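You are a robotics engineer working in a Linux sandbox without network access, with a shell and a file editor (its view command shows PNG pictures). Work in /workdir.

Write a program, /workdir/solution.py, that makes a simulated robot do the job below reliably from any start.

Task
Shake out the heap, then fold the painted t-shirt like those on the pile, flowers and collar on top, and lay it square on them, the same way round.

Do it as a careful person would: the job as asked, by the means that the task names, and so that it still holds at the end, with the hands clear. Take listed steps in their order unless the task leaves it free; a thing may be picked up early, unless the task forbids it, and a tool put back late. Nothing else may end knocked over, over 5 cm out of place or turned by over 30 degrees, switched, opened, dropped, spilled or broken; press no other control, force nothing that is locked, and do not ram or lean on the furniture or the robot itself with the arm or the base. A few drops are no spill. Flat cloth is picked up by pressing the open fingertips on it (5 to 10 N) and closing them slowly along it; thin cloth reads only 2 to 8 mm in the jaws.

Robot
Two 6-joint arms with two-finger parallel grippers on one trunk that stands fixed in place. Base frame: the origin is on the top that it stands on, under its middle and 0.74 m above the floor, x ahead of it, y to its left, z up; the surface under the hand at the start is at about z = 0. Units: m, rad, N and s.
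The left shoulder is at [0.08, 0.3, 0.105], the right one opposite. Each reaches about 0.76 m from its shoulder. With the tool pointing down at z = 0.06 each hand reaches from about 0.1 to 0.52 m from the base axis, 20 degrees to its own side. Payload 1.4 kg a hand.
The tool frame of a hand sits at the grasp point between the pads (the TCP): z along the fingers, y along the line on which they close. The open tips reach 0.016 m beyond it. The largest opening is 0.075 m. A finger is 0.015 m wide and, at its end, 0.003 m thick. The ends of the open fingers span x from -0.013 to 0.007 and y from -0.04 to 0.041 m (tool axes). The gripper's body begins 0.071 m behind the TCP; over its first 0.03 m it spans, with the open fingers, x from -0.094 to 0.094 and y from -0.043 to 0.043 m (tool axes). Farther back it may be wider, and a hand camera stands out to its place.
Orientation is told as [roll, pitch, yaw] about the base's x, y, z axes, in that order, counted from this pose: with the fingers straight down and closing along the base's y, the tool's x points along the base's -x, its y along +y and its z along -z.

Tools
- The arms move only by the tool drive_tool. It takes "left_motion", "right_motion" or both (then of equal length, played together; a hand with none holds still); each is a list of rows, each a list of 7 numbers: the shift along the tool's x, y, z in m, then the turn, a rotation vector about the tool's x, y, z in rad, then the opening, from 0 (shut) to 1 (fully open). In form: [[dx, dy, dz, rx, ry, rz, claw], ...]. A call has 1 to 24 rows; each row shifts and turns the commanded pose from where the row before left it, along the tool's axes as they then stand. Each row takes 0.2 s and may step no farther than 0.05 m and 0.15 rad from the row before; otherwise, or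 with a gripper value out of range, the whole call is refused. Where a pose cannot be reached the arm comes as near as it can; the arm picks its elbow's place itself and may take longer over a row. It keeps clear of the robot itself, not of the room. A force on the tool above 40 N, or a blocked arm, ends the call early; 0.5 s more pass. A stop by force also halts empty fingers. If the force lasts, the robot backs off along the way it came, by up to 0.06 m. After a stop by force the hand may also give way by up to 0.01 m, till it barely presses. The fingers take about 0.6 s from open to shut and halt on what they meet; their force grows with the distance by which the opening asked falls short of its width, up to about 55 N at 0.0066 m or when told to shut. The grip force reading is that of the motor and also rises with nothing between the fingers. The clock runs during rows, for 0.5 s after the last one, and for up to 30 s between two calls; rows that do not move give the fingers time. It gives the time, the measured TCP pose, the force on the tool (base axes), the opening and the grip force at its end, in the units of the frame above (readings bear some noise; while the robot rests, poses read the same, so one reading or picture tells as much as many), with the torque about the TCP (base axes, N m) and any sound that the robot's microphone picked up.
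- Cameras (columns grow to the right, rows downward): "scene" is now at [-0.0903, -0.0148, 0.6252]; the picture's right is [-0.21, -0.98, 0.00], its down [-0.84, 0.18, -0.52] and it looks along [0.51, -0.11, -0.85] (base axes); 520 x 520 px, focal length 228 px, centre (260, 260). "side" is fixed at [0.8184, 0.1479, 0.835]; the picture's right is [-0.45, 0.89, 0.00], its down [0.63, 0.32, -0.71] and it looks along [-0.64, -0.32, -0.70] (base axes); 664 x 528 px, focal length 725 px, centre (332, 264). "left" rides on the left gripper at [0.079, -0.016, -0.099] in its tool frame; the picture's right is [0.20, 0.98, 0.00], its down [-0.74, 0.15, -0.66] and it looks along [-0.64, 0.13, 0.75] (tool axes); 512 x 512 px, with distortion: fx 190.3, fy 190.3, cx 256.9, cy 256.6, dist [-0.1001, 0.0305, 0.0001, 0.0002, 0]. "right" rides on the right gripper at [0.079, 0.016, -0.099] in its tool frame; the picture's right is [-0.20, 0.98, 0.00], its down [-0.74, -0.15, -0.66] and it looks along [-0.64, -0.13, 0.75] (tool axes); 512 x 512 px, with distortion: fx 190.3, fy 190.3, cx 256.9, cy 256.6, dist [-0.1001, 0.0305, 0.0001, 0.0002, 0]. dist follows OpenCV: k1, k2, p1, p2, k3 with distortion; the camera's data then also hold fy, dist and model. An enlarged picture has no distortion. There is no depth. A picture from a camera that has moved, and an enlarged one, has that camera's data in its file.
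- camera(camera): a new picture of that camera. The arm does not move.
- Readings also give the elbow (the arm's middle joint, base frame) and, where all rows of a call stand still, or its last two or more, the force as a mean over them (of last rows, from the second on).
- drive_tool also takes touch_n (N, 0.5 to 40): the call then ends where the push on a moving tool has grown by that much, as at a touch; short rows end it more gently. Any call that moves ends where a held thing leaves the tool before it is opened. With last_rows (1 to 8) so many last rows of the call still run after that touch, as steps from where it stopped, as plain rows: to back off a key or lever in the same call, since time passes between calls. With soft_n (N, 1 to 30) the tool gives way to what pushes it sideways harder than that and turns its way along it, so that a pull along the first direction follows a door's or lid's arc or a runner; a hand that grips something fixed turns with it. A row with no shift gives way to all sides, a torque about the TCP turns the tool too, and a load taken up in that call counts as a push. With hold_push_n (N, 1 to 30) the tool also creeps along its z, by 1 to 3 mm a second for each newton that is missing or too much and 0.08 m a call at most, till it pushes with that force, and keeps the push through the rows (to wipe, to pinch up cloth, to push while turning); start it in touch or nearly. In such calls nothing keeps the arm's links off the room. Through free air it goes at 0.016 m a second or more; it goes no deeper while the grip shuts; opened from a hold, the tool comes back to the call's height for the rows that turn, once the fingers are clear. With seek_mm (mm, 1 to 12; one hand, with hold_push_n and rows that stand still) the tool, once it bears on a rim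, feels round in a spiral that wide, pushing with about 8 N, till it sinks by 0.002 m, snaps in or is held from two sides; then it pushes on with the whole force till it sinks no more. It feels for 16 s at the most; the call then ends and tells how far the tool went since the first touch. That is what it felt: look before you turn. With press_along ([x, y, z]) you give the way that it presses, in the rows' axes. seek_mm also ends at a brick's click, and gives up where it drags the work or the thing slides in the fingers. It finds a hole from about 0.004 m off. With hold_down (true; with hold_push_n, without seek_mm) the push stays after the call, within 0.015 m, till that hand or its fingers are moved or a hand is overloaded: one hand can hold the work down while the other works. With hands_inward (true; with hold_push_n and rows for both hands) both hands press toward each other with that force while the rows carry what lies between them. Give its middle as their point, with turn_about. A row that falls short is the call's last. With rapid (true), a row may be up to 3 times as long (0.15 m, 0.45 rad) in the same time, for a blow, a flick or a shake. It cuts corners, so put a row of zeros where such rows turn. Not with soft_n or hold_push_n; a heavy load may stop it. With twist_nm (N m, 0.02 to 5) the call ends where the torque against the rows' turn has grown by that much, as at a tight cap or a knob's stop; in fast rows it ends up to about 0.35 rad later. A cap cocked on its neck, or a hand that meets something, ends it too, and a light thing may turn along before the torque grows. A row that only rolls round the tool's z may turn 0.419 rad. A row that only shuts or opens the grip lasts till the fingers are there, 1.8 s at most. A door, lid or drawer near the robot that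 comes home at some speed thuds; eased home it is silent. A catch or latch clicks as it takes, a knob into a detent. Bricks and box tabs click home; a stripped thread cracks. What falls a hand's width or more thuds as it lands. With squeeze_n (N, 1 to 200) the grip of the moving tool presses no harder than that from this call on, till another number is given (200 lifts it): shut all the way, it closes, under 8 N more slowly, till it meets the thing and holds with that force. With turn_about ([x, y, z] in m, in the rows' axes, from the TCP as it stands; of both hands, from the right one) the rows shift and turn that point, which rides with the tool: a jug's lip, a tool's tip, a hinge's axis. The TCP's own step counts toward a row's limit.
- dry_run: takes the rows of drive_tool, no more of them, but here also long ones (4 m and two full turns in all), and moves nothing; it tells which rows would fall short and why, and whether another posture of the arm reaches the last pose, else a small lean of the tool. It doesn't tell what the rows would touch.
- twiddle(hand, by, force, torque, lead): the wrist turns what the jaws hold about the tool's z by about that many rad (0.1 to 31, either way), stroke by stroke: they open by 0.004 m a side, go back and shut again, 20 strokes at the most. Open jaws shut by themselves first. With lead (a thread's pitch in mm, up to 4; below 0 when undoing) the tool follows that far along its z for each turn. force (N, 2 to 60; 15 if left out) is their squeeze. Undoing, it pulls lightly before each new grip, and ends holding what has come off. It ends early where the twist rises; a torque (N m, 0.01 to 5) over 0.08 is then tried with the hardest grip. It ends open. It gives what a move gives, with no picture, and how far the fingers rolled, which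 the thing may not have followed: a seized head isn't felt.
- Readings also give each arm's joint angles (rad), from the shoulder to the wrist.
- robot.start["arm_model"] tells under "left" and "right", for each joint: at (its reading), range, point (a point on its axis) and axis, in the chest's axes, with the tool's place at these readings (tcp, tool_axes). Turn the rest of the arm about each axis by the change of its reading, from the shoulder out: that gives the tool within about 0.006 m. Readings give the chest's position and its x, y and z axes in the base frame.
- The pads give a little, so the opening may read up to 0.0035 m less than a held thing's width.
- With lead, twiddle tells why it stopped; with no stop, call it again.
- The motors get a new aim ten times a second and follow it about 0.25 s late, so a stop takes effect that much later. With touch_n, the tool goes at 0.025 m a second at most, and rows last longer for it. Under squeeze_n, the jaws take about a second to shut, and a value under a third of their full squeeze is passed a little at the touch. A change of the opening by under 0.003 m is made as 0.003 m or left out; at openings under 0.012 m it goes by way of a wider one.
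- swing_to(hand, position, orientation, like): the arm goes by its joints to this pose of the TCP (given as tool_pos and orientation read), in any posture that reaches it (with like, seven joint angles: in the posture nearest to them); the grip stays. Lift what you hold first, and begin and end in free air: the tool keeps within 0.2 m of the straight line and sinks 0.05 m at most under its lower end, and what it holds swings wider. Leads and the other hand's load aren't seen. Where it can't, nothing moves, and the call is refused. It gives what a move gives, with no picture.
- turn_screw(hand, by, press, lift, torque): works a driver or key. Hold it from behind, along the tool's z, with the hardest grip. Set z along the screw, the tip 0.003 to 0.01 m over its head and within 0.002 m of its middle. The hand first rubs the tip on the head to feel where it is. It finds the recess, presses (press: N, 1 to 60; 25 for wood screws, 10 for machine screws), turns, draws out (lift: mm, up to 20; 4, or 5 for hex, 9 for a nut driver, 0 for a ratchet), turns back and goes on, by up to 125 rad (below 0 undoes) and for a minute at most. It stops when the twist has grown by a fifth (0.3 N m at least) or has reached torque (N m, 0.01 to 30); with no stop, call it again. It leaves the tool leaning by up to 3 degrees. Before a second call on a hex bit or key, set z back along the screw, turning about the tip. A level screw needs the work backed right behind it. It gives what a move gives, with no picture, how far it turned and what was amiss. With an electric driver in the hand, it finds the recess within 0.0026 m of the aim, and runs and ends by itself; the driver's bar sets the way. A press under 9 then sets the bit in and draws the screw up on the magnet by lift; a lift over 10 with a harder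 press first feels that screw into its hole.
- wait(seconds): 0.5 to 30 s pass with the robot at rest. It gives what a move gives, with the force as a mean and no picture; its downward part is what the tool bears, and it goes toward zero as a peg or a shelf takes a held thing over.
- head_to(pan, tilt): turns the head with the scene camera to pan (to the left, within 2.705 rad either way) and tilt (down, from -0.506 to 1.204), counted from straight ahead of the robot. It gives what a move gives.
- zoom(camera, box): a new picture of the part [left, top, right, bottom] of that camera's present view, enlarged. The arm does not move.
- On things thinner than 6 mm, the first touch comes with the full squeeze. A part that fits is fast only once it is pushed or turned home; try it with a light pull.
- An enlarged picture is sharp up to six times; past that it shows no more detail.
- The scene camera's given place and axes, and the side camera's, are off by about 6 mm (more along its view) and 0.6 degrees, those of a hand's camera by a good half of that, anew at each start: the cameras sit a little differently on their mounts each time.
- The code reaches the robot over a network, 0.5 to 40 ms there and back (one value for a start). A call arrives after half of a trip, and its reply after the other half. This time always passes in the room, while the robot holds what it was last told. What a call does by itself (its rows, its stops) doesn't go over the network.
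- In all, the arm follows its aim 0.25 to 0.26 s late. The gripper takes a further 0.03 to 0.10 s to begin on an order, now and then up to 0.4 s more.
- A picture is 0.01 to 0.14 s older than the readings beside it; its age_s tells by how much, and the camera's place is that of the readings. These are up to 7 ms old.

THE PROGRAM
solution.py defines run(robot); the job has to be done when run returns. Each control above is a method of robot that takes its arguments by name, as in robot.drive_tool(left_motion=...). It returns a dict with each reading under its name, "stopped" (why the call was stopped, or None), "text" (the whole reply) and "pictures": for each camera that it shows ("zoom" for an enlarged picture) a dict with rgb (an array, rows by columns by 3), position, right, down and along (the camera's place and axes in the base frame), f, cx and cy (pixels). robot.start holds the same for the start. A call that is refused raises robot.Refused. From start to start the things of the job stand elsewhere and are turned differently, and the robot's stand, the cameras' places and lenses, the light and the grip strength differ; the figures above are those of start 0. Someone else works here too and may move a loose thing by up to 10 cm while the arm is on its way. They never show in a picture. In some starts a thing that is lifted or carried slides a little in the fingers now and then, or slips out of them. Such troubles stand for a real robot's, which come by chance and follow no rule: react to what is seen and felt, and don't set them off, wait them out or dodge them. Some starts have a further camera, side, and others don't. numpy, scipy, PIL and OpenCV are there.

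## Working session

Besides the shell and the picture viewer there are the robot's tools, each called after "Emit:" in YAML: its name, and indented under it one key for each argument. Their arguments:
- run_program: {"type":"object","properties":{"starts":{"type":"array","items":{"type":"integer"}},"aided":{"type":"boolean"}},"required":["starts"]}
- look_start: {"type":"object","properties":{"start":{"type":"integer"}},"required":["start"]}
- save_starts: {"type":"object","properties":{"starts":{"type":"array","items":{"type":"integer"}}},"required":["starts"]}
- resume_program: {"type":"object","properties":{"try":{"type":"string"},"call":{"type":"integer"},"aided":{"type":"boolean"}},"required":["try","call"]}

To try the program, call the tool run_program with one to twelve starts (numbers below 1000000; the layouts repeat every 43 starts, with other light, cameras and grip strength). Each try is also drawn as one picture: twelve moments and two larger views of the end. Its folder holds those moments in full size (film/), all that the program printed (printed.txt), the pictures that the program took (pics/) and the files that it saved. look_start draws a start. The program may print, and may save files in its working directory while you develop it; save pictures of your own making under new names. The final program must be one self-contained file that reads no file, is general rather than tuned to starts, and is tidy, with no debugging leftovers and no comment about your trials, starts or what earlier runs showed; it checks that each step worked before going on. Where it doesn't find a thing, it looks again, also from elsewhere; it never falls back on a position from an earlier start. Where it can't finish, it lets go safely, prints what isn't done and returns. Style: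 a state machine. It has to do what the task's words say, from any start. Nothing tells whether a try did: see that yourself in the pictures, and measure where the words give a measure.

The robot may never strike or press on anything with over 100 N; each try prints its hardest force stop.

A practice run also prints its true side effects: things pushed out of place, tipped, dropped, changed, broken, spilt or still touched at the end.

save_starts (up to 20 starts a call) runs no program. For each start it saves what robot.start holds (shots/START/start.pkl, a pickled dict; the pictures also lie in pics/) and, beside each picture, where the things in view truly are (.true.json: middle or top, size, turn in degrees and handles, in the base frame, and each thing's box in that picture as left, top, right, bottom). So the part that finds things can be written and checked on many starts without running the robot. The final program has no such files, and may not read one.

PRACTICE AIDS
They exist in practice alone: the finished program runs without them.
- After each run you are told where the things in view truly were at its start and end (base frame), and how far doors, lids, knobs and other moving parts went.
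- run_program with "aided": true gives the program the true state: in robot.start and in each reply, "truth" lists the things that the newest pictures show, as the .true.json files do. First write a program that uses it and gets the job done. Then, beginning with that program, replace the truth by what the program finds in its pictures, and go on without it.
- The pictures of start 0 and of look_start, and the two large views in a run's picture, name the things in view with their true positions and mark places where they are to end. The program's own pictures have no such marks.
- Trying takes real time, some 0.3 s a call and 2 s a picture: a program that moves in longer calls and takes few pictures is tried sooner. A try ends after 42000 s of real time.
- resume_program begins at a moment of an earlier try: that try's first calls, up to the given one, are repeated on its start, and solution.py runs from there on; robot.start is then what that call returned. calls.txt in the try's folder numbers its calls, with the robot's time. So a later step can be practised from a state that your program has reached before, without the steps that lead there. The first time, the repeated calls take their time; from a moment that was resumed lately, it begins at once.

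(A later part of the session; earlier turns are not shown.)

```bash
cd /workdir/dev && cat p5.py
```

```text
# ----------------------------------------------------------------- the job

class Job(Bench):
    """The state machine: each state is a method that gives the next one."""
    MOST_STEPS = 150
    WIDTH = 0.19
    SLEEVE = (0.2, -0.045)
    # The outline of the shirt once it is laid down by a corner of its hem (y below 0) and the cuff across from that.
    DIAGONAL = np.array([(0.02, 0.25), (0.02, 0.08), (0.02, -0.08), (0.02, -0.25), (0.11, -0.2), (0.21, -0.14), (0.3, -0.125),
                         (0.29, 0.0), (0.26, 0.09), (0.19, 0.17), (0.11, 0.22), (0.16, 0.08), (0.16, -0.07)])
    # Out, down and back over the fold: distance ahead and height of the shoulder and of the hem's corner, and their span.
    FLING = np.array([(0.12, 0.455, 0.12, 0.385, 0.394), (0.285, 0.43, 0.235, 0.38, 0.392), (0.265, 0.35, 0.22, 0.33, 0.395),
                      (0.08, 0.194, 0.07, 0.19, 0.4), (-0.03, 0.107, -0.035, 0.11, 0.395), (-0.105, 0.044, -0.11, 0.045, 0.38),
                      (-0.075, 0.049, -0.08, 0.05, 0.375), (-0.04, 0.02, -0.045, 0.02, 0.375)])

    def __init__(self, robot):
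        super().__init__(robot)
        self.folds, self.collar, self.holds = 0, None, {}
        self.tried, self.known, self.tugs = [], False, 0
        self.failed, self.undone = [], "the shirt is not folded"

    def run(self):
        """Go from state to state till the shirt lies neatly on the pile, or trying on makes no sense."""
        state = self.survey
        for _ in range(self.MOST_STEPS):
            try:
                state = state()
            except Exception as trouble:
                print(f"{state.__name__}: {trouble}")
                self.failed.append(state)
                state = self.recover if self.failed.count(state) < 8 else None
            if state is None:
                break
        if self.undone:
            for last_step in (self.put_down, self.arms.park):
                with suppress(Setback, self.arms.robot.Refused):
                    last_step()
            print("Not done:", self.undone)

    def rest_clear_of(self, points):
        for hand in HANDS:
            self.arms.find_rest(hand, self.eye, points)
        self.arms.park()

    def survey(self):
        """Take the arms out of the way, find the errors of arms and camera, and find the pile."""
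        cloth = np.zeros(self.grid.shape, bool)
        for _ in range(3):
            cloth |= self.eye.view().cloth & (self.room.inside(self.grid.xy) > 0)
            self.rest_clear_of(at(self.grid.xy[morph(cloth, cv2.MORPH_DILATE, 12)][::150], 0.02))
        calibrate(self.arms, self.eye)
        self.pile = self.room.pile = Pile(self.eye, self.eye.view())
        self.rest_clear_of(self.pile.points())
        self.gauge = Gauge(self.eye, self.pile)
        return self.judge

    def recover(self):
        self.put_down()
        return self.judge if self.gauge else self.search

    def search(self):
        """Turn the head and move the arms, to see the table from elsewhere."""
        self.failed.append(self.search)
        count = self.failed.count(self.search)
        if count > 4:
            return None
        self.eye.face(0.15 * count * (-1) ** count)
        hiding = [self.eye.onto_table(self.arms.balls(hand)[7:]) for hand in HANDS]
        self.rest_clear_of(np.vstack([at(np.vstack(hiding), 0), *([self.pile.points()] if self.pile else [])]))
        return self.judge if self.gauge else self.survey

    def judge(self):
        """Look how the shirt lies and choose what to do with it; the last fold begun may or may not have been made."""
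        self.arms.park()
        try:
            self.sight = sight = self.look()
        except Setback:
            return self.search if self.inspect in self.failed else self.inspect
        area = self.grid.area(sight.mask)
        if self.pile.covered and area < 0.025 and self.inspect not in self.failed:
            return self.inspect
        self.lie = lie = Lie(sight)
        self.known = self.folds < 2 and lie.misfit < (0.01 if area > 0.085 else 0.0075)
        if self.folds >= 2:
            self.box = (Box, Packet)[self.folds - 2](self.eye.at_height(sight.rim, 0.011 * (self.folds - 1)), self.collar)
            self.collar = self.box.collar
        choices = ((self.stack, self.folds == 3 and self.box.fits(0.185, 0.27)),
                   (self.fold_half, self.folds == 2 and self.box.fits(0.39, 0.46)),
                   (self.fold_side, self.folds in (1, 2) and lie.misfit < 0.0045 and lie.side_fold() is not None),
                   (self.spread, self.known))
        return self.first_of(*(state for state, fits in choices if fits), *[self.rehang] * int(self.known))

    def first_of(self, *states):
        """The first of the states that has not failed too often; else the shirt is shaken out anew."""
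        return next((state for state in states if self.failed.count(state) < 3), self.take_corner)

    @property
    def hem_hand(self):
        """The hand on whose side the hem must lie for the folded shirt to face as those on the pile do."""
        return "right" if self.pile.axes[1, 1] < 0 else "left"

    @property
    def deeper(self):
        """How much farther from its edge the cloth is pinched after failures."""
        return 0.006 * min(len(self.failed), 2)

    def laid(self, folds=0):
        self.release(*HANDS)
        self.folds, self.failed = folds, []
        return self.judge

    # Shaking out: the lowest point of hanging cloth is one of its corners.

    def pinch_corner(self, corners, hand):
        """Pinch the first of the corners that the hand can take, if any; a corner is a point and the way inward from it."""
        for point, inward in corners:
            choices = self.grips({hand: (point, across(inward))})
            grips, cost = min(choices, key=lambda choice: choice[1] + choice[0][hand].axes[:2, 0] @ inward)
            if cost < 5:
                self.tried.append(point[:2])
                self.holds[hand] = grips[hand].axes, inward
                self.pinch(grips)
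                return True
        return False

    def take_first(self, *rounds):
        """Pinch a corner from the first round of each hand's corners that allows it, with the hand that can best lay the shirt out."""
        self.folds, plans = 0, {hand: self.plan_trail(hand) for hand in HANDS}
        for corners in rounds:
            for hand in sorted(HANDS, key=lambda hand: plans[hand][2] + self.room.hemmed_in[hand]):
                if self.pinch_corner(corners[hand], hand):
                    self.trail = hand, *plans[hand][:2]
                    return self.shake_out
        raise Setback("no corner of the shirt is in reach")

    def take_corner(self):
        """Pinch a corner of the shirt on the table: a far and sharp one, a new one, and if it can be told one that suits the hand."""
        sight, lie = self.sight, self.lie

        def rank(corner):
            return 2 * corner[2] - norm(corner[0] - sight.middle) + sum(norm(corner[0] - old) < 0.05 for old in self.tried[-3:])

        def suiting(hand):
            wanted = lie.placed(lie.fit, np.array(lie.SPOTS["hem" if hand == self.hem_hand else "cuff"]) * [[1, 1], [-1, 1]])
            return [corner for corner in corners if self.known and self.take_corner not in self.failed and norm(wanted - corner[0][:2]).min() < 0.06]

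        corners = [(at(self.eye.at_height(point, 0.015) + (0.025 + self.deeper) * inward, 0), inward) for point, inward, _ in sorted(sight.corners, key=rank)]
        return self.take_first({hand: suiting(hand) for hand in HANDS}, dict.fromkeys(HANDS, corners), dict.fromkeys(HANDS, [(at(sight.middle, 0), heading(0.0))]))

    def take_off(self):
        """Pinch the shirt that lies amiss on the pile."""
        corners = sorted(self.verdict.holds(), key=lambda corner: sum(norm(corner[0][:2] - old) < 0.03 for old in self.tried[-3:]))
        return self.take_first(dict.fromkeys(HANDS, corners))

    def plan_trail(self, hand):
        """A way for one hand to lay the hanging shirt's tail where the other can pinch it; its site and cost."""
        way = np.linspace([0.08, 0.0, 0.53], [-0.37, 0.0, 0.2], 4)
        tail = np.array([[0.0, 0.0, 0.0], [-0.1, 0.07, 0.0], [-0.1, -0.07, 0.0], [-0.2, 0.06, 0.0], [-0.2, -0.06, 0.0], [-0.28, 0.0, 0.0]])
        site, cost = self.site({hand: way}, tail, np.arange(-50, 51, 10) - 90 * SIDE[hand], {OTHER[hand]: tail[:3]})
        return {hand: site(way)}, site, cost

    def shake_out(self):
        """Hang the shirt from one hand, shake it, lay its tail on the table and pinch that with the other."""
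        hand, ways, site = self.trail
        self.undone = "the shirt is not folded"
        self.hoist(ways)
        self.shake(at(-heading(site.angle), 0), 3)
        self.arms.move(*self.along(ways, 0.07)[1:])
        self.check_hold()
        corners = sorted((corner for corner in self.look().corners if norm(corner[0] - site.origin) < 0.3),
                         key=lambda corner: 0.1 * corner[2] - corner[0] @ heading(site.angle))
        if not self.pinch_corner([(at(point + 0.02 * inward, 0), inward) for point, inward, _ in corners[:2]], OTHER[hand]):
            raise Setback("the shirt's tail is out of reach")
        return self.lay_across

    def rehang(self):
        """Take a corner of the hem in the hand that is to hold it, and the cuff across from it in the other."""
        for side in (1, -1):
            spots = {self.hem_hand: self.spot("hem", -side), OTHER[self.hem_hand]: self.spot("cuff", side)}
            if all(spots.values()):
                grips, cost = self.grips(spots)[0]
                if cost < 5:
                    self.folds, self.holds = 0, {hand: (grips[hand].axes, -across(spots[hand][1])) for hand in HANDS}
                    self.pinch(grips)
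                    return self.lay_across
        return self.take_corner

    def go_slung(self, ways):
        """Take the cloth that both hands hold to the first points of the ways; gives the goals along them."""
        goals, _ = self.arms.attitudes(*self.slung({hand: self.arms.aim(hand) for hand in HANDS}, self.holds, ways))
        self.arms.move(*through(goals[:3], 0.07))
        self.check_hold()
        return goals[2:]

    def lay_across(self):
        """Hang the shirt taut between both hands, shake it and lay it down."""
        def level(span):
            return {hand: np.array([[0.0, SIDE[hand] * span / 2, 0.14]]) for hand in HANDS}

        site, _ = self.site(level(0.5), [(x, y, 0) for x in (-0.08, 0.08) for y in (-0.2, 0, 0.2)], np.arange(-40, 41, 10), {})
        span = float(np.clip(norm(self.arms.pose("left")[0] - self.arms.pose("right")[0]), 0.3, 0.42))
        span += self.tauten(self.go_slung(site.ways(level(span)))[0], 0.5, 0.06)
        height = np.interp(span, [0.35, 0.47], [0.47, 0.35])
        hem_hand = self.hem_hand
        ways = {hand: np.linspace([height - 0.02, SIDE[hand] * span / 2, height], [0.0, SIDE[hand] * span / 2, 0.04 + 0.03 * (hand != hem_hand)], 4)
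                for hand in HANDS}
        later = {hem_hand: ways[hem_hand][-1] * [0, 1, 0] - [[0, 0, 0], [0.02, 0, 0]], OTHER[hem_hand]: np.array([[0.28, 0.0, 0.0]])}
        site, _ = self.site(ways, at(self.DIAGONAL * [1, -SIDE[hem_hand]], 0), np.arange(-80, 81, 4), later)
        goals = self.go_slung(site.ways(ways))
        self.shake(at(-heading(site.angle), 0), 2)
        self.arms.move(*through(goals[1:], 0.06))
        self.check_hold()
        self.tried += [point[:2] for point, _, _ in goals[-1].values()]
        return self.laid()

    # Spreading and folding

    def spot(self, name, side):
        """Where and how to pinch a point of the pattern, or None if it does not lie free."""
        lie, sight = self.lie, self.sight
        own = np.array(lie.SPOTS[name]) * [side, 1]
        if not lie.lies_free(own):
            return None
        point, inner = lie.placed(lie.fit, np.array([own, own + 0.01 * np.array(lie.INWARD[name]) * [side, 1]]))
        if name == "shoulder":
            inward = unit(inner - point)
            return at(sight.rim[norm(sight.rim - point).argmin()] + (0.016 + self.deeper) * inward, 0), across(inward)
        tip, inward, _ = min(sight.corners, key=lambda corner: norm(corner[0] - point))
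        return (at(tip + (0.02 + self.deeper) * inward, 0), across(inward)) if norm(tip - point) < 0.05 else None

    def spread(self):
        """Hang the shirt by one side and fling it down; if it comes to lie on its face, fold that side over too."""
        lie, hem_hand, options = self.lie, self.hem_hand, []
        for side in (1, -1):
            spots = self.spot("hem", side), self.spot("shoulder", side)
            if not all(spots):
                continue
            inward = np.diff(lie.placed(lie.fit, np.array([[0.08 * side, -0.1], [0.07 * side, -0.1]])), axis=0)[0]
            doubled = lie.turned_over(np.array([0.24 * side, -0.1])) != lie.turned_over(np.array([0.08 * side, -0.1]))
            choices = self.grips({hem_hand: spots[0], OTHER[hem_hand]: spots[1]})
            grips, cost = choices[0]
            edge = unit((grips["left"].point - grips["right"].point)[:2])
            flips = across(inward) @ edge < 0 and not doubled
            if cost < 6:
                options.append((0.3 * cost - 1.5 * flips + doubled, choices, edge, flips))
        if not options:
            return self.first_of(self.rehang)
        _, choices, edge, flips = min(options, key=lambda option: option[0])
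        ways, site = self.plan_spread(hem_hand)
        _, grips, goals = self.best_course(choices, lambda grips: self.slung(
            {hand: (point + 0.025 * UP, axes) for hand, (point, axes) in grips.items()},
            {hand: (grip.axes, -SIDE[hand] * edge) for hand, grip in grips.items()}, ways))
        self.folds = 0
        self.pinch(grips)
        self.arms.move(*through(goals[:2], 0.07))
        goals, extra = goals[2:], self.tauten(goals[2], 0.42, 0.02)
        self.shake(at(heading(site.angle), 0), 1)
        chest = np.mgrid[-0.08:0.08:0.008, -0.08:0.08:0.008].reshape(2, -1).T
        hem, top = ways[hem_hand][0], ways[OTHER[hem_hand]][0]
        folding = flips and self.eye.sees_flowers(top + (chest[:, :1] + 0.11) * unit(hem - top) + (chest[:, 1:] - 0.15) * UP)
        courses = [self.widened(goals, share * extra) for share in (1, 0.5, 0)]
        self.arms.move_best([*through(each[1:-3], 0.13), *through(each[-3:-2], 0.06)] for each in courses)
        if folding:
            self.arms.move_best(through(each[-2:]) for each in courses)
        self.check_hold()
        return self.laid(int(folding))

    def plan_spread(self, hem_hand):
        """The hands' ways out, down and back over the fold, at a site that also suits the later folds."""
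        top = -SIDE[hem_hand]
        top_x, top_z, hem_x, hem_z, span = self.FLING.T
        ways = {hem_hand: np.c_[hem_x, (-0.014 - span / 2) * top, hem_z], OTHER[hem_hand]: np.c_[top_x, (span / 2 - 0.014) * top, top_z]}
        cloth = np.array([(-0.1, 0.2), (-0.1, 0), (-0.1, -0.215), (0.03, -0.215), (0.16, -0.215), (0.16, -0.14), (0.16, -0.07),
                          (0.16, 0.0), (0.2, 0.04), (0.24, 0.11), (0.15, 0.18), (0.03, 0.215), (-0.08, -0.26), (0.08, -0.26)]) * [1, top]
        ends = [[0.0, 0.21 * top, 0.0], [0.0, -0.225 * top, 0.0]]
        later = {hem_hand: np.array([[0.14, -0.175 * top, 0], *ends]), OTHER[hem_hand]: np.array([[0.195, 0.14 * top, 0], *ends])}

        haul = Haul(self)

        def trouble(site):
            def pinching(x, y, closing, slack):
                spots = [(site([side * x, y * top, 0]), spun(np.array([side * closing, top]), site.angle)) for side in (1, -1)]
                return np.minimum(*[self.rough_costs(each, slack) for each in self.either_way(*spots)])

            folded = at(site([0.0, -0.14 * top, 0.0]), site.angle + np.pi * (top > 0))
            return 0.5 * (pinching(0.065, 0.18, 0.0, 0.9) + pinching(0.066, -0.25, 0.0, 3.0) + pinching(0.07, -0.04, 0.0, 0.9) + haul.trouble(folded))

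        site, _ = self.site(ways, at(cloth, 0), np.arange(-60, 91, 5), later, trouble)
        return site.ways(ways), site

    def within(self, point, height, inset=0.021, spread=0.0):
        """The nearest place at which fingertips, spread to both sides, stand so far within the shirt, whose edge lies at a height."""
        depth = self.grid.depth(self.grid.fill(self.eye.at_height(self.sight.rim, height)))
        places = self.grid.xy[depth >= inset]
        places = places[self.grid.sample(depth, [places + spread, places - spread]).min(0) >= inset]
        return at(places[norm(places - point[:2]).argmin()], 0)

    def fold_side(self):
        """Fold the second side over by its hem and its sleeve, a little farther at the hem, which is to lie hidden."""
        lie = self.lie
        side, outward = -lie.side_fold(), -heading(lie.fit[3])
        shirt, self.collar = Site(lie.fit[:2], lie.fit[2]), side * across(outward)
        line = 0.75 * self.WIDTH + (outward @ lie.unfolded(np.array([0.0, -0.1])) - lie.fit[4]) / 2
        hem, sleeve = (self.within(shirt([x * side, y, 0]), 0.003) for x, y in ((0.18, -0.44), self.SLEEVE))

        def target(point):
            along = (point - (hem + sleeve) / 2)[:2] @ self.collar
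            return point + at(2 * (line - 0.009 + 0.04 * along - point[:2] @ outward) * outward + 0.04 * along * self.collar, 0)

        self.folds = 2
        self.fold(self.grips(*self.either_way((hem, outward), (sleeve, outward)), slack=0.9), target, 0.036)
        return self.judge

    def fold_half(self):
        """Fold the collar down over the hem by the shoulders, with the flaps that lie on them.

        Cloth beyond the fingers would stay curled back, so they pinch as near the corners as both their tips allow.
        """
        box, frame = self.box, self.box.frame
        level, line = box.length - LEVEL - self.deeper, box.length - 0.03 - self.pile.size[1]

        def cornered(grip):
            edge = frame([np.sign(frame.own(grip.point)[0]) * box.width, level, 0])
            return Grip(self.within(edge, 0.012, 0.009 + self.deeper / 2, JAW / 2 * grip.axes[:2, 1]), grip.axes)

        def target(point):
            x, y = frame.own(point)
            return frame([1.06 * x, 2 * line - y, LAND])

        spots = [(self.within(frame([side * box.width, level, 0]), 0.012), spun(self.collar, np.array(0.25 * side))) for side in (-1, 1)]
        choices = self.grips(*self.either_way(*spots), slack=0.9)
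        self.fold([({hand: cornered(grip) for hand, grip in grips.items()}, cost) for grips, cost in choices], target, 0.055, JAW, TWIST)
        self.folds, self.collar = 3, -self.collar
        return self.judge

    def stack(self):
        """Draw the folded shirt by the ends of its fold onto the pile, or first to where the hands can change sides."""
        box, haul = self.box, Haul(self)
        length = self.pile.size[1] / 2
        frame = Site(box.frame([0, length - box.length, 0])[:2], box.frame.angle)
        choices = {side: self.grips({hand: (frame([side * SIDE[hand] * (box.width - 0.022), 0.018 + self.deeper - length, 0]), -self.collar)
                                     for hand in HANDS}, slack=0.9) for side in (1, -1)}

        def course(grips):
            ways, poses, heights = {}, route.poses, route.heights
            for hand, grip in grips.items():
                held = at(frame.own(self.anchor(grip, self.collar)), 0) * [1.04, 1, 1] - [0, 0.02, 0]
                ways[hand] = np.vstack([at(grip.point, heights[0]), haul.tips(hand, at(Site(poses[1:, :2], poses[1:, 2])(held), heights[1:]))])
            return ways, {hand: turn(2, poses[:, 2] - poses[0, 2]) @ grip.axes for hand, grip in grips.items()}

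        plans = []
        for route in haul.routes(np.r_[frame.origin, frame.angle], {side: each[0][1] for side, each in choices.items()}):
            if any(plan[0] < route.cost + 3 for plan in plans):
                break
            with suppress(Setback):
                cost, grips, goals = self.best_course(choices[route.side], course)
                plans.append((route.cost + cost / 2, route, grips, goals))
        if not plans:
            raise Setback("there is no way onto the pile")
        _, route, grips, goals = min(plans, key=lambda plan: plan[0])
        self.pinch(grips)
        self.arms.move(*through(goals[:-3]))
        self.check_hold()
        self.arms.move_true(through(goals[-3:-2]))
        self.arms.move_true(through(goals[-2:]))
        self.collar = across(heading(route.poses[-1, 2]))
        self.release(*HANDS)
        self.tugs = 0
        return self.inspect if route.ends_on_pile else self.judge

    def inspect(self):
        """Measure the shirt on the pile, and unless it lies neatly, put it straight or take it off again."""
        self.arms.park()
        self.verdict = Verdict(self.pile, *self.gauge.measure())
        flaws = self.verdict.flaws()
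        self.undone = flaws and "the shirt is on the pile, but " + ", ".join(flaws)
        if not flaws:
            return None
        return self.tug if self.tugs < 3 and self.verdict.remedy() else self.take_off

    def tug(self):
        """Draw an end of the shirt that lies askew on the pile sideways into place."""
        self.tugs += 1
        point, shift = self.verdict.remedy()
        grips, cost = self.grips(*({hand: (point, self.pile.axes[:, 1])} for hand in HANDS), slack=0.9)[0]
        if cost > 12:
            raise Setback("the shirt's edge is out of reach")
        self.pinch(grips, 0.03)
        self.arms.move_true(through([dict.fromkeys(grips, (point + 1.15 * shift + rise * UP, None, None)) for rise in (0.035, 0.02)], 0.02))
        self.release(*grips)
        return self.inspect
```

```bash
cd /workdir/dev && cat p2.py
```

```text
# ------------------------------------------------------------------ vision

class Grid:
    """A view from straight above: rows run against x, columns against y."""

    def __init__(self, x_range, y_range, step):
        self.step = step
        self.corner = np.array([x_range[1], y_range[1]])
        rows, cols = np.mgrid[:round((x_range[1] - x_range[0]) / step), :round((y_range[1] - y_range[0]) / step)]
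        self.xy = self.corner - step * np.stack([rows, cols], -1)
        self.shape = rows.shape

    def cell(self, xy):
        return (self.corner - np.asarray(xy)[..., :2]) / self.step

    def sample(self, image, xy):
        cell = np.moveaxis(self.cell(xy), -1, 0)
        flat = ndimage.map_coordinates(image.astype(np.float32, copy=False), cell.reshape(2, -1), order=1, mode="nearest")
        return flat.reshape(cell.shape[1:])

    def fill(self, polygon):
        mask = np.zeros(self.shape, np.uint8)
        cv2.fillPoly(mask, [np.round(self.cell(polygon)[:, ::-1] * 16).astype(np.int32)], 1, shift=4)
        return mask > 0

    def depth(self, mask):
        """Signed distance to the mask's rim, positive inside."""
        inner, outer = (cv2.distanceTransform(m.astype(np.uint8), cv2.DIST_L2, 5) for m in (mask, ~mask))
        return np.where(mask, inner - 0.5, 0.5 - outer).clip(-1e3, 1e3) * np.float32(self.step)

    def outline(self, mask):
        """The largest outer contour, counterclockwise from above."""
        contours = cv2.findContours(mask.astype(np.uint8), cv2.RETR_EXTERNAL, cv2.CHAIN_APPROX_NONE)[0]
        return self.corner - self.step * max(contours, key=cv2.contourArea)[:, 0, ::-1]

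    def area(self, mask):
        return mask.sum() * self.step ** 2


def camera_axes(picture):
    return np.array([picture["right"], picture["down"], picture["along"]]).T


def project(picture, points, error=np.zeros(6)):
    """Pixels of points; error is the turn and shift of the camera on its mount, in its own axes."""
    rays = ((points - picture["position"]) @ camera_axes(picture) - error[3:]) @ Rotation.from_rotvec(error[:3]).as_matrix()
    return rays[..., :2] / rays[..., 2:].clip(1e-3) * picture["f"] + [picture["cx"], picture["cy"]]


def top_view(picture, grid, z=0.0, error=np.zeros(6)):
    """The picture laid on a level plane, and where on that plane it shows anything."""
    pixels = project(picture, np.dstack([grid.xy, np.full(grid.shape, z)]), error).astype(np.float32)
    height, width = picture["rgb"].shape[:2]
    seen = ((pixels > 0) & (pixels < [width - 1, height - 1])).all(-1)
    return cv2.remap(picture["rgb"], pixels, None, cv2.INTER_LINEAR, borderMode=cv2.BORDER_REPLICATE), seen


def hues(rgb, blur=1.0):
    """Blueness and greenness, which shade does not change."""
    red, green, blue = np.moveaxis(np.log(cv2.GaussianBlur(rgb.astype(np.float32), (0, 0), blur) + 8), -1, 0)
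    return blue - red, green - (blue + red) / 2


def blobs(mask, least):
    """The connected parts of at least so many cells, the largest first."""
    count, labels, stats, _ = cv2.connectedComponentsWithStats(mask.astype(np.uint8))
    order = 1 + np.argsort(-stats[1:, cv2.CC_STAT_AREA])
    return [labels == i for i in order if stats[i, cv2.CC_STAT_AREA] >= least]


def morph(mask, operation, radius):
    kernel = cv2.getStructuringElement(cv2.MORPH_ELLIPSE, (2 * radius + 1, 2 * radius + 1))
    return cv2.morphologyEx(mask.astype(np.uint8), operation, kernel) > 0


def find_table(pictures):
    """The room around the table, and the blueness of the table top in this light; the later pictures count first."""
    grid = Grid((-0.8, 1.2), (-1.0, 1.0), 0.006)
    rgb, seen = top_view(pictures[0], grid)
    for picture in pictures[1:]:
        more, shown = top_view(picture, grid)
        rgb[shown], seen = more[shown], seen | shown
    blue, green = hues(rgb, 1.5)
    x, y = np.moveaxis(grid.xy, -1, 0)
    near = seen & (np.abs(x - 0.08) < 0.1) & (np.abs(y) < 0.18) & (blue < np.median(blue[seen]) + 0.15)
    near &= rgb[..., 1] > 0.7 * np.median(rgb[..., 1][near])
    table_blue = np.median(blue[near])
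    blue, green = blue - table_blue, green - np.median(green[near])
    lit = seen & (rgb[..., 1] > 0.6 * np.median(rgb[..., 1][near])) & (blue < 0.12)
    votes = np.where((blue > -0.09) & (green > -0.028), 1.0, -1.0)[lit][::3]
    points = grid.xy[lit][::3]

    def rectangle(angle):
        normals = np.array([heading(angle + k * np.pi / 2) for k in range(4)])
        spans, offsets, steps = points @ normals.T, np.full(4, 0.3), np.arange(0, 1.2, 0.005)
        for k in list(range(4)) * 2:
            within = (np.delete(spans - offsets, k, 1) < 0).all(1)
            gain = np.cumsum(np.histogram(spans[within, k], steps, weights=votes[within])[0])
            offsets[k] = steps[1 + np.argmax(gain)]
        return votes[(spans < offsets).all(1)].sum(), angle, normals, offsets

    rough = max(map(rectangle, np.radians(np.arange(0, 90, 5))), key=lambda r: r[0])[1]
    normals, offsets = max(map(rectangle, rough + np.radians(np.arange(-3, 3.1, 0.5))), key=lambda r: r[0])[2:]
    beyond = grid.xy @ normals.T - offsets
    walled = np.zeros(4, bool)
    for k in range(4):
        strip = (beyond[..., k] > 0.02) & (beyond[..., k] < 0.1) & (np.delete(beyond, k, -1) < 0).all(-1)
        walled[k] = (blue[strip & seen] < -0.1).sum() <= 0.15 * (strip & seen).sum()
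    return Room(normals, offsets, walled), table_blue


def find_fingertip(picture, tip, pointing):
    """The pixel where the shut fingers end, as a sharp dark wedge near the given point; None if unclear."""
    expected = project(picture, tip)
    way = unit(expected - project(picture, tip - 0.05 * pointing))
    millimetre = np.array([way, across(way)]) * 0.001 * picture["f"] / norm(tip - picture["position"])
    pixels = expected + np.moveaxis(np.mgrid[-50:50:0.5, -50:50:0.5], 0, -1) @ millimetre
    light = np.log(cv2.GaussianBlur(picture["rgb"].max(2).astype(np.float32), (0, 0), 1.5) + 8)
    light = cv2.remap(light, pixels.astype(np.float32), None, cv2.INTER_LINEAR, borderMode=cv2.BORDER_REPLICATE)

    def beside(ahead, aside):
        return light[44 + 2 * ahead:156 + 2 * ahead, 44 + 2 * aside:156 + 2 * aside]

    inside = np.max([beside(-1, 0), beside(-3, -1), beside(-3, 1), beside(-6, 0), beside(-12, 0), beside(-20, 0)], 0)
    ahead = np.min([beside(2, 0), beside(2, -4), beside(2, 4), beside(6, 0)], 0)
    flanks = np.min([beside(-2, -10), beside(-2, 10), beside(-7, -14), beside(-7, 14)], 0)
    contrast = np.minimum(ahead, flanks + 0.1) - inside
    if contrast.max() < 0.22:
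        return None
    row, col = 44 + np.array(np.unravel_index(contrast.argmax(), contrast.shape))
    slope = np.gradient(light[row - 8:row - 3].mean(0))
    edges = col - 24 + np.argmin(slope[col - 24:col]), col + np.argmax(slope[col:col + 24])
    return pixels[row, sum(edges) // 2] if 8 < edges[1] - edges[0] < 30 else None


class Eye:
    """The scene camera, which looks at the table through enlarged pictures."""
    GRID = Grid((-0.16, 0.86), (-0.62, 0.62), 0.002)

    def __init__(self, robot):
        self.robot = robot
        self.error = np.zeros(6)
        self.room, self.table_blue = find_table([self.face(pan) for pan in (-1.6, 1.6, 0.0)])

    @property
    def place(self):
        return self.whole["position"] + camera_axes(self.whole) @ self.error[3:]

    def face(self, pan=0.0, tilt=0.98):
        self.robot.head_to(pan=float(pan), tilt=tilt)
        self.whole = self.robot.camera(camera="scene")["pictures"]["scene"]
        return self.whole

    def close_up(self, points):
        """An enlarged picture that holds all the points."""
        pixels = project(self.whole, np.asarray(points), self.error)
        size = np.array(self.whole["rgb"].shape[1::-1])
        half = np.minimum(np.ptp(pixels, axis=0).max() / 2 + 2, size / 2)
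        middle = np.clip((pixels.min(0) + pixels.max(0)) / 2, half, size - half)
        box = [float(v) for v in (*(middle - half), *(middle + half))]
        return self.robot.zoom(camera="scene", box=box)["pictures"]["zoom"]

    def uncovered(self, points, balls, radii):
        """By what angle points stand clear of the balls in the picture."""
        rays, rims = points - self.whole["position"], balls - self.whole["position"]
        cosines = (rays / norm(rays)[..., None]) @ (rims / norm(rims)[:, None]).T
        return (np.arccos(cosines.clip(-1, 1)) - radii / norm(rims)).min(-1)

    def view(self, middle=(0.33, 0.0), radius=0.5):
        ring = [at(np.asarray(middle) + radius * heading(a), 0) for a in np.arange(12) * np.pi / 6]
        return View(self, self.close_up(ring))

    def sees_flowers(self, points):
        """Whether there is yellow paint about the points."""
        picture = self.close_up(points)
        columns, rows = project(picture, points, self.error).T
        blue, green = (ndimage.map_coordinates(hue, [rows, columns], order=1) for hue in hues(picture["rgb"]))
        blue -= self.table_blue
        return np.mean((blue < -0.25) & (green > 0.08)) > 0.01 and np.mean(blue > 0.47) > 0.3

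    def onto_table(self, points):
        """Where raised points seem to lie on the table."""
        return (self.place + (points - self.place) * self.place[2] / (self.place[2] - points[..., 2:]))[..., :2]

    def at_height(self, xy, z):
        """Where things at a height are that seem to lie on the table at xy."""
        return self.place[:2] + (xy - self.place[:2]) * (1 - z / self.place[2])


class View:
    """One picture laid on the table, split into cloth and painted flowers."""

    def __init__(self, eye, picture):
        self.grid, self.picture = eye.GRID, picture
        self.rgb, self.seen = top_view(picture, self.grid, 0.0, eye.error)
        blue, green = hues(self.rgb, 0.7)
        blue -= eye.table_blue
        cloth = morph(self.seen & (blue > 0.47), cv2.MORPH_OPEN, 1)
        self.yellow = self.seen & (blue < -0.25) & (green > 0.08) & morph(cloth, cv2.MORPH_DILATE, 6)
        self.cloth = ndimage.binary_fill_holes(morph(cloth | self.yellow, cv2.MORPH_CLOSE, 2))


class Pile:
    """The folded shirts: a box whose own y axis points to the collar."""
    HEIGHT = 0.042

    def __init__(self, eye, view):
        self.eye = eye
        fits = []
        for part in blobs(view.cloth, 5000):
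            flowers = eye.at_height(view.grid.xy[part & view.yellow], self.HEIGHT)
            if len(flowers) > 100:
                fits.append((*self.fit(view.grid, part), flowers))
        if not fits or min(fit[0] for fit in fits) > 0.007:
            raise Setback("the pile is not to be seen")
        _, (x, y, angle, width, length), flowers = min(fits, key=lambda fit: fit[0])
        if width > length:
            angle, width, length = angle + np.pi / 2, length, width
        self.angle = angle + np.pi * ((flowers.mean(0) - [x, y]) @ across(heading(angle)) > 0)
        self.middle, self.size = [x, y] + 0.004 * self.axes[:, 1], np.array([width + 0.008, length + 0.018])
        self.flowers, self.covered = (flowers[::len(flowers) // 80] - self.middle) @ self.axes, False

    @property
    def axes(self):
        return turn(2, self.angle)[:2, :2]

    def shadow(self, x, y, angle, width, length, heights=(0.025, 0.038)):
        """Where the box's eight corners seem to lie on the table."""
        corners = np.array([[1, 1], [-1, 1], [-1, -1], [1, -1]]) * [width / 2, length / 2] @ turn(2, angle)[:2, :2].T + [x, y]
        return np.vstack([self.eye.onto_table(at(corners, z)) for z in heights])

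    def fit(self, grid, part):
        rim = grid.outline(part)[::3]
        (x, y), (width, length), degrees = cv2.minAreaRect(self.eye.at_height(rim, self.HEIGHT / 2).astype(np.float32))

        def misfit(box):
            ways = np.array([heading(box[2] + k * np.pi / 2) for k in range(4)])
            return (rim @ ways.T - (self.shadow(*box) @ ways.T).max(0)).max(1)

        box = least_squares(misfit, [x, y, np.radians(degrees), width, length], loss="cauchy", f_scale=0.002, max_nfev=25).x
        return np.abs(misfit(box)).mean(), box

    def follow(self, view):
        """Find the pile again by its flowers, in case it has been moved, and note whether they are covered."""
        yellow = cv2.GaussianBlur(view.yellow.astype(np.float32), (0, 0), 1.0)

        def shown(poses):
            flowers = poses[:, None, :2] + spun(self.flowers, poses[:, 2:])
            return view.grid.sample(yellow, self.eye.onto_table(at(flowers, self.HEIGHT))).mean(1)

        pose = np.r_[self.middle, self.angle]
        searches = [np.mgrid[-0.009:0.01:0.0015, -0.009:0.01:0.0015, -0.1:0.11:0.025]]
        if shown(pose[None])[0] < 0.55 and view.cloth[self.mask(view.grid, -0.015)].mean() < 0.98:
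            searches.insert(0, np.mgrid[-0.128:0.13:0.008, -0.128:0.13:0.008, -0.6:0.61:0.15])
        for steps in searches:
            poses = pose + steps.reshape(3, -1).T
            shares = shown(poses)
            pose = poses[shares.argmax()]
        if shares.max() > 0.6:
            self.middle, self.angle = pose[:2], pose[2]
        self.covered = shares.max() < 0.3

    def mask(self, grid, margin=0.007):
        points = self.shadow(*self.middle, self.angle, *(self.size + 2 * margin), (0.0, 0.036))
        return grid.fill(cv2.convexHull(points.astype(np.float32))[:, 0])

    def points(self):
        """Points all over the top of the pile with one more shirt on it."""
        return at(self.middle + np.mgrid[-0.6:0.61:0.1, -0.6:0.61:0.1].reshape(2, -1).T * self.size @ self.axes.T, 0.05)

    def distance(self, xy):
        """How far points lie from the pile; below zero on it."""
        return (np.abs((np.asarray(xy)[..., :2] - self.middle) @ self.axes) - self.size / 2).max(-1)

    def clearance(self, points):
        """How far points are from the pile with one more shirt on it."""
        return np.hypot(self.distance(points).clip(0), (points[..., 2] - self.HEIGHT - 0.025).clip(0))


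class Gauge:
    """Measures cloth on the pile by matching pictures from three places of the head; the bare pile sets their errors."""
    GRID = Grid((-0.18, 0.18), (-0.18, 0.18), 0.00125)

    def __init__(self, eye, pile):
        self.eye, self.pile = eye, pile
        self.pan = bearing(pile.middle - [-0.16, 0.0])
        pictures, cells, _ = self.pictures()
        top = (np.abs(self.GRID.xy) < [0.075, 0.095]).all(-1)
        self.errors = [eye.error]
        for picture in pictures[1:]:
            def misfit(turns, blur):
                error = eye.error + np.r_[0.01 * (turns - 1), 0, 0, 0]
                return self.texture(self.light(picture, cells, error) - self.light(pictures[0], cells, eye.error), blur)[top]

            turns = np.ones(3)
            for blur in (8, 4, 2):
                turns = least_squares(misfit, turns, diff_step=0.03, max_nfev=8, args=(blur,)).x
            self.errors.append(eye.error + np.r_[0.01 * (turns - 1), 0, 0, 0])

    def pictures(self):
        """The three pictures, the grid's cells on top of the pile, and where the first picture is taken from."""
        pile, pictures, places = self.pile, [], []
        for pan, tilt in ((0.0, 0.25), (-0.8, 0.9), (0.8, 0.9)):
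            self.eye.face(self.pan + pan, tilt)
            pictures.append(self.eye.close_up(at(pile.middle + 0.19 * heading(np.arange(8) * np.pi / 4), pile.HEIGHT)))
            places.append(self.eye.place)
        self.eye.face()
        return pictures, at(pile.middle + self.GRID.xy @ pile.axes.T, pile.HEIGHT), places[0]

    @staticmethod
    def colours(picture, points, error):
        return cv2.remap(picture["rgb"], project(picture, points, error).astype(np.float32), None, cv2.INTER_LINEAR, borderMode=cv2.BORDER_REPLICATE)

    def light(self, *view):
        return np.log(self.colours(*view).sum(2, dtype=np.float32) + 24)

    @staticmethod
    def texture(light, blur):
        return cv2.GaussianBlur(light, (0, 0), blur) - cv2.GaussianBlur(light, (0, 0), 4 * blur)

    def measure(self):
        """Points of the cloth on the pile or sticking out from it, in the pile's frame, and which of them are yellow.

        The far flank cannot be seen, and is taken to fill half of the space hidden behind the top.
        """
        pictures, cells, place = self.pictures()

        def raised(z):
            return place + (cells - place) * (place[2] - z) / (place[2] - self.pile.HEIGHT)

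        heights, matches = np.arange(0, 0.125, 0.0025), []
        for z in heights:
            textures = [self.texture(self.light(picture, raised(z), error), 0.8) for picture, error in zip(pictures, self.errors)]
            a, b, c = (each / np.sqrt(cv2.GaussianBlur(each ** 2, (0, 0), 2) + 1e-5) for each in textures)
            matches.append(cv2.GaussianBlur(a * b + b * c + c * a, (0, 0), 3))
        points = raised(ndimage.median_filter(heights[np.argmax(matches, 0)], 5)[..., None])
        blue, green = hues(self.colours(pictures[0], cells, self.errors[0]), 0.7)
        blue -= self.eye.table_blue
        cloth = ndimage.binary_fill_holes(morph(blue > 0.47, cv2.MORPH_OPEN, 1))
        cloth &= (points[..., 2] > self.pile.HEIGHT + 0.005) | (self.pile.distance(points) > 0.012)
        cloth &= (np.max(matches, 0) > 1.0) | (self.pile.distance(points) < 0)
        sunk = [raised(points[..., 2:] - share * (points[..., 2:] - self.pile.HEIGHT).clip(0))[cloth] for share in (0, 0.15, 0.3, 0.45)]
        points, yellow = np.vstack(sunk), ((blue < -0.25) & (green > 0.08))[cloth]
        return at((points[:, :2] - self.pile.middle) @ self.pile.axes, points[:, 2]), np.pad(yellow, (0, 3 * len(yellow)))


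class Verdict:
    """The cloth on the pile as the gauge has measured it: what keeps it from being neat, and where it can be taken."""
    GRID = Grid((-0.25, 0.25), (-0.25, 0.25), 0.0025)
    SIDES = heading(np.arange(4) * np.pi / 2)
    ENDS = (0.045, -0.075)

    def __init__(self, pile, points, yellow):
        grid = self.GRID
        cells = tuple(np.round(grid.cell(points)).astype(int).clip(0, grid.shape[0] - 1).T)
        mask = np.zeros(grid.shape, bool)
        mask[cells] = True
        parts = blobs(morph(morph(mask, cv2.MORPH_CLOSE, 2), cv2.MORPH_OPEN, 3), 1200)
        if not parts:
            raise Setback("the shirt is not on the pile")
        self.pile, self.rim, own = pile, grid.outline(parts[0]), parts[0][cells]
        self.points, flowers = points[own], points[own & yellow, :2]
        reaches = self.rim @ self.SIDES.T
        outer = (reaches - np.percentile(reaches, 90, axis=0)).argmax(1)
        edges = np.array([np.median(reaches[outer == k, k]) for k in range(4)])
        self.offsets = edges - np.tile(pile.size, 2) / 2
        self.bulges = reaches.max(0) - edges
        self.fill = grid.area(parts[0]) / np.prod(edges[:2] + edges[2:])
        self.top = np.percentile(self.points[:, 2], 98)
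        bands = [self.rim[np.abs(self.rim[:, 1] - y) < 0.025, 0] for y in self.ENDS]
        self.flanks = np.array([np.percentile(band, [25, 75]) if len(band) else (0, 0) for band in bands])
        self.flowers = np.abs(flowers.mean(0) - pile.flowers.mean(0)).max() if len(flowers) > 300 else np.inf
        self.measures = {"its edges are not on those of the pile": np.abs(self.offsets).max() / 0.02,
                         "it is not of the pile's size": np.abs(self.offsets[:2] + self.offsets[2:]).max() / 0.022,
                         "a part of it sticks out": self.bulges.max() / 0.016,
                         "it is not square": (1 - self.fill) / 0.1,
                         "it is not smooth": (self.top - pile.HEIGHT) / 0.055,
                         "its flowers do not show as on the pile": self.flowers / 0.04}

    def flaws(self):
        return [flaw for flaw, measure in self.measures.items() if not measure <= 1]

    def remedy(self):
        """Where to pinch an end of the shirt that lies off to one side, and the shift that puts it right; None if that is no help."""
        end = np.abs(self.flanks.mean(1)).argmax()
        error = self.flanks[end].mean()
        if not 0.01 < abs(error) < 0.07 or self.flowers > 0.07:
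            return None
        x = self.flanks[end, int(error < 0)] + 0.022 * np.sign(error)
        return at(self.pile.middle + self.pile.axes @ [x, self.ENDS[end]], self.pile.HEIGHT + 0.004), at(-error * self.pile.axes[:, 0], 0)

    def holds(self):
        """Points on the cloth near its corners, with the way inward at each."""
        middle, pile = self.points[:, :2].mean(0), self.pile
        for way in heading(np.pi / 4 + np.arange(8) * np.pi / 4):
            tip = self.rim[(self.rim @ way).argmax()]
            inward = unit(middle - tip)
            point = tip + 0.035 * inward
            xy = pile.middle + pile.axes @ point
            if not -0.015 < pile.distance(xy) < 0.025:
                yield at(xy, (pile.HEIGHT + 0.004) * (pile.distance(xy) < 0)), pile.axes @ inward


class Lie:
    """How the shirt lies: its flat pattern, placed on the table and folded over along one line at most.

    The pattern's x runs across the shirt and its y from the hem up to the collar.
    """
    SPOTS = {"nape": (0.0, -0.015), "neck": (0.054, 0.0), "shoulder": (0.145, -0.032), "cuff": (0.25, -0.1),
             "undercuff": (0.2, -0.185), "armpit": (0.16, -0.165), "hem": (0.16, -0.43)}
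    INWARD = {"shoulder": (-0.44, -0.9), "cuff": (-0.96, -0.27), "hem": (-0.71, 0.71)}
    OUTLINE = np.array([*SPOTS.values(), *[(-x, y) for x, y in SPOTS.values()][:0:-1]])
    GRID = Grid((-0.5, 0.5), (-0.7, 0.3), 0.004)
    DEPTH = GRID.depth(GRID.fill(OUTLINE)) - 0.002
    RIM = GRID.outline(DEPTH > 0)[::6]

    def __init__(self, sight):
        grid, rim, corners = sight.grid, sight.rim, sight.corners
        self.rim = sight.edge[np.linspace(0, len(sight.edge) - 1, 90).astype(int)]
        self.grid, self.depth = grid, grid.depth(sight.mask | sight.hidden)
        hull = cv2.approxPolyDP(cv2.convexHull(rim.astype(np.float32)), 0.008, True)[:, 0]
        edges = np.roll(hull, -1, 0) - hull
        lines = [(bearing(-across(e)), (rim @ unit(-across(e))).max() - 0.004) for e in edges[np.argsort(-norm(edges))[:4]]]
        guesses = []
        for point, inward, _ in corners[:6]:
            for i in (3, 4, 6, -3, -4, -6):
                before, tip, after = self.OUTLINE[[i - 1, i, i + 1]]
                angle = bearing(inward) - bearing(unit(before - tip) + unit(after - tip))
                guesses += [(*(point - spun(tip, angle)), angle, *line) for line in [(0.0, 2.0), *lines]]
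        fits = np.array(guesses or [(*rim[0], 0.0, 0.0, 2.0)])
        for count in (len(fits), len(fits), 60, 60, 20, 20, 20, 8, 8, 8, 8, 8):
            gaps = self.gaps(fits[:count, None] + 0.003 * np.eye(6, 5, -1))
            slopes = (gaps[:, 1:] - gaps[:, :1]) / 0.003
            weighted = slopes / (1 + (gaps[:, :1] / (0.03 if count > 20 else 0.008)) ** 2)
            fits = fits[:count] - np.linalg.solve(weighted @ slopes.swapaxes(1, 2) + np.diag([0.3, 0.3, 0.02, 0.02, 0.3]),
                                                  weighted @ gaps[:, 0, :, None])[..., 0]
            misfits = np.abs(self.gaps(fits)).clip(0, 0.04).mean(-1)
            fits = fits[np.argsort(misfits)]
        self.fit, self.misfit = fits[0], misfits.min()

    @staticmethod
    def beyond(fit, xy):
        """How far points of the table lie beyond the fold, and their mirror images."""
        normal = heading(fit[..., 3:4])
        over = (xy * normal).sum(-1) - fit[..., 4:5]
        return over, xy - 2 * over[..., None] * normal

    @classmethod
    def placed(cls, fit, points):
        """Where points of the pattern lie on the table."""
        xy = spun(points, fit[..., 2:3]) + fit[..., None, :2]
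        over, mirrored = cls.beyond(fit, xy)
        return np.where(over[..., None] > 0, mirrored, xy)

    @classmethod
    def within(cls, fit, xy):
        """How deep points of the table lie in the unfolded pattern."""
        return cls.GRID.sample(cls.DEPTH, spun(xy - fit[..., None, :2], -fit[..., 2:3]))

    def gaps(self, fit):
        """How far the seen outline is from the model's, and the model's rim outside the seen cloth."""
        over, mirrored = self.beyond(fit, self.rim)
        inside = np.minimum(np.maximum(self.within(fit, self.rim), self.within(fit, mirrored)), -over)
        return np.concatenate([inside, self.grid.sample(self.depth, self.placed(fit, self.RIM)).clip(None, 0)], -1)

    def unfolded(self, point):
        return spun(point, self.fit[2]) + self.fit[:2]

    def turned_over(self, point):
        return self.beyond(self.fit, self.unfolded(point)[None])[0][0] > 0

    def lies_free(self, point):
        """Whether a point of the pattern has no other layer over or under it."""
        over, mirrored = self.beyond(self.fit, self.unfolded(point)[None])
        return abs(over[0]) < 0.05 or self.within(self.fit, mirrored)[0] < -0.012

    def side_fold(self):
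        """The side (1 or -1) that is folded over about as far as on the pile, or None."""
        normal = heading(self.fit[3] - self.fit[2])
        offset = self.fit[4] - heading(self.fit[3]) @ self.fit[:2]
        if abs(normal[0]) < 0.9:
            return None
        places = (offset - normal[1] * np.array([0.0, -0.43])) / normal[0]
        return np.sign(places[0]) if np.abs(np.abs(places) - 0.092).max() < 0.03 else None
```

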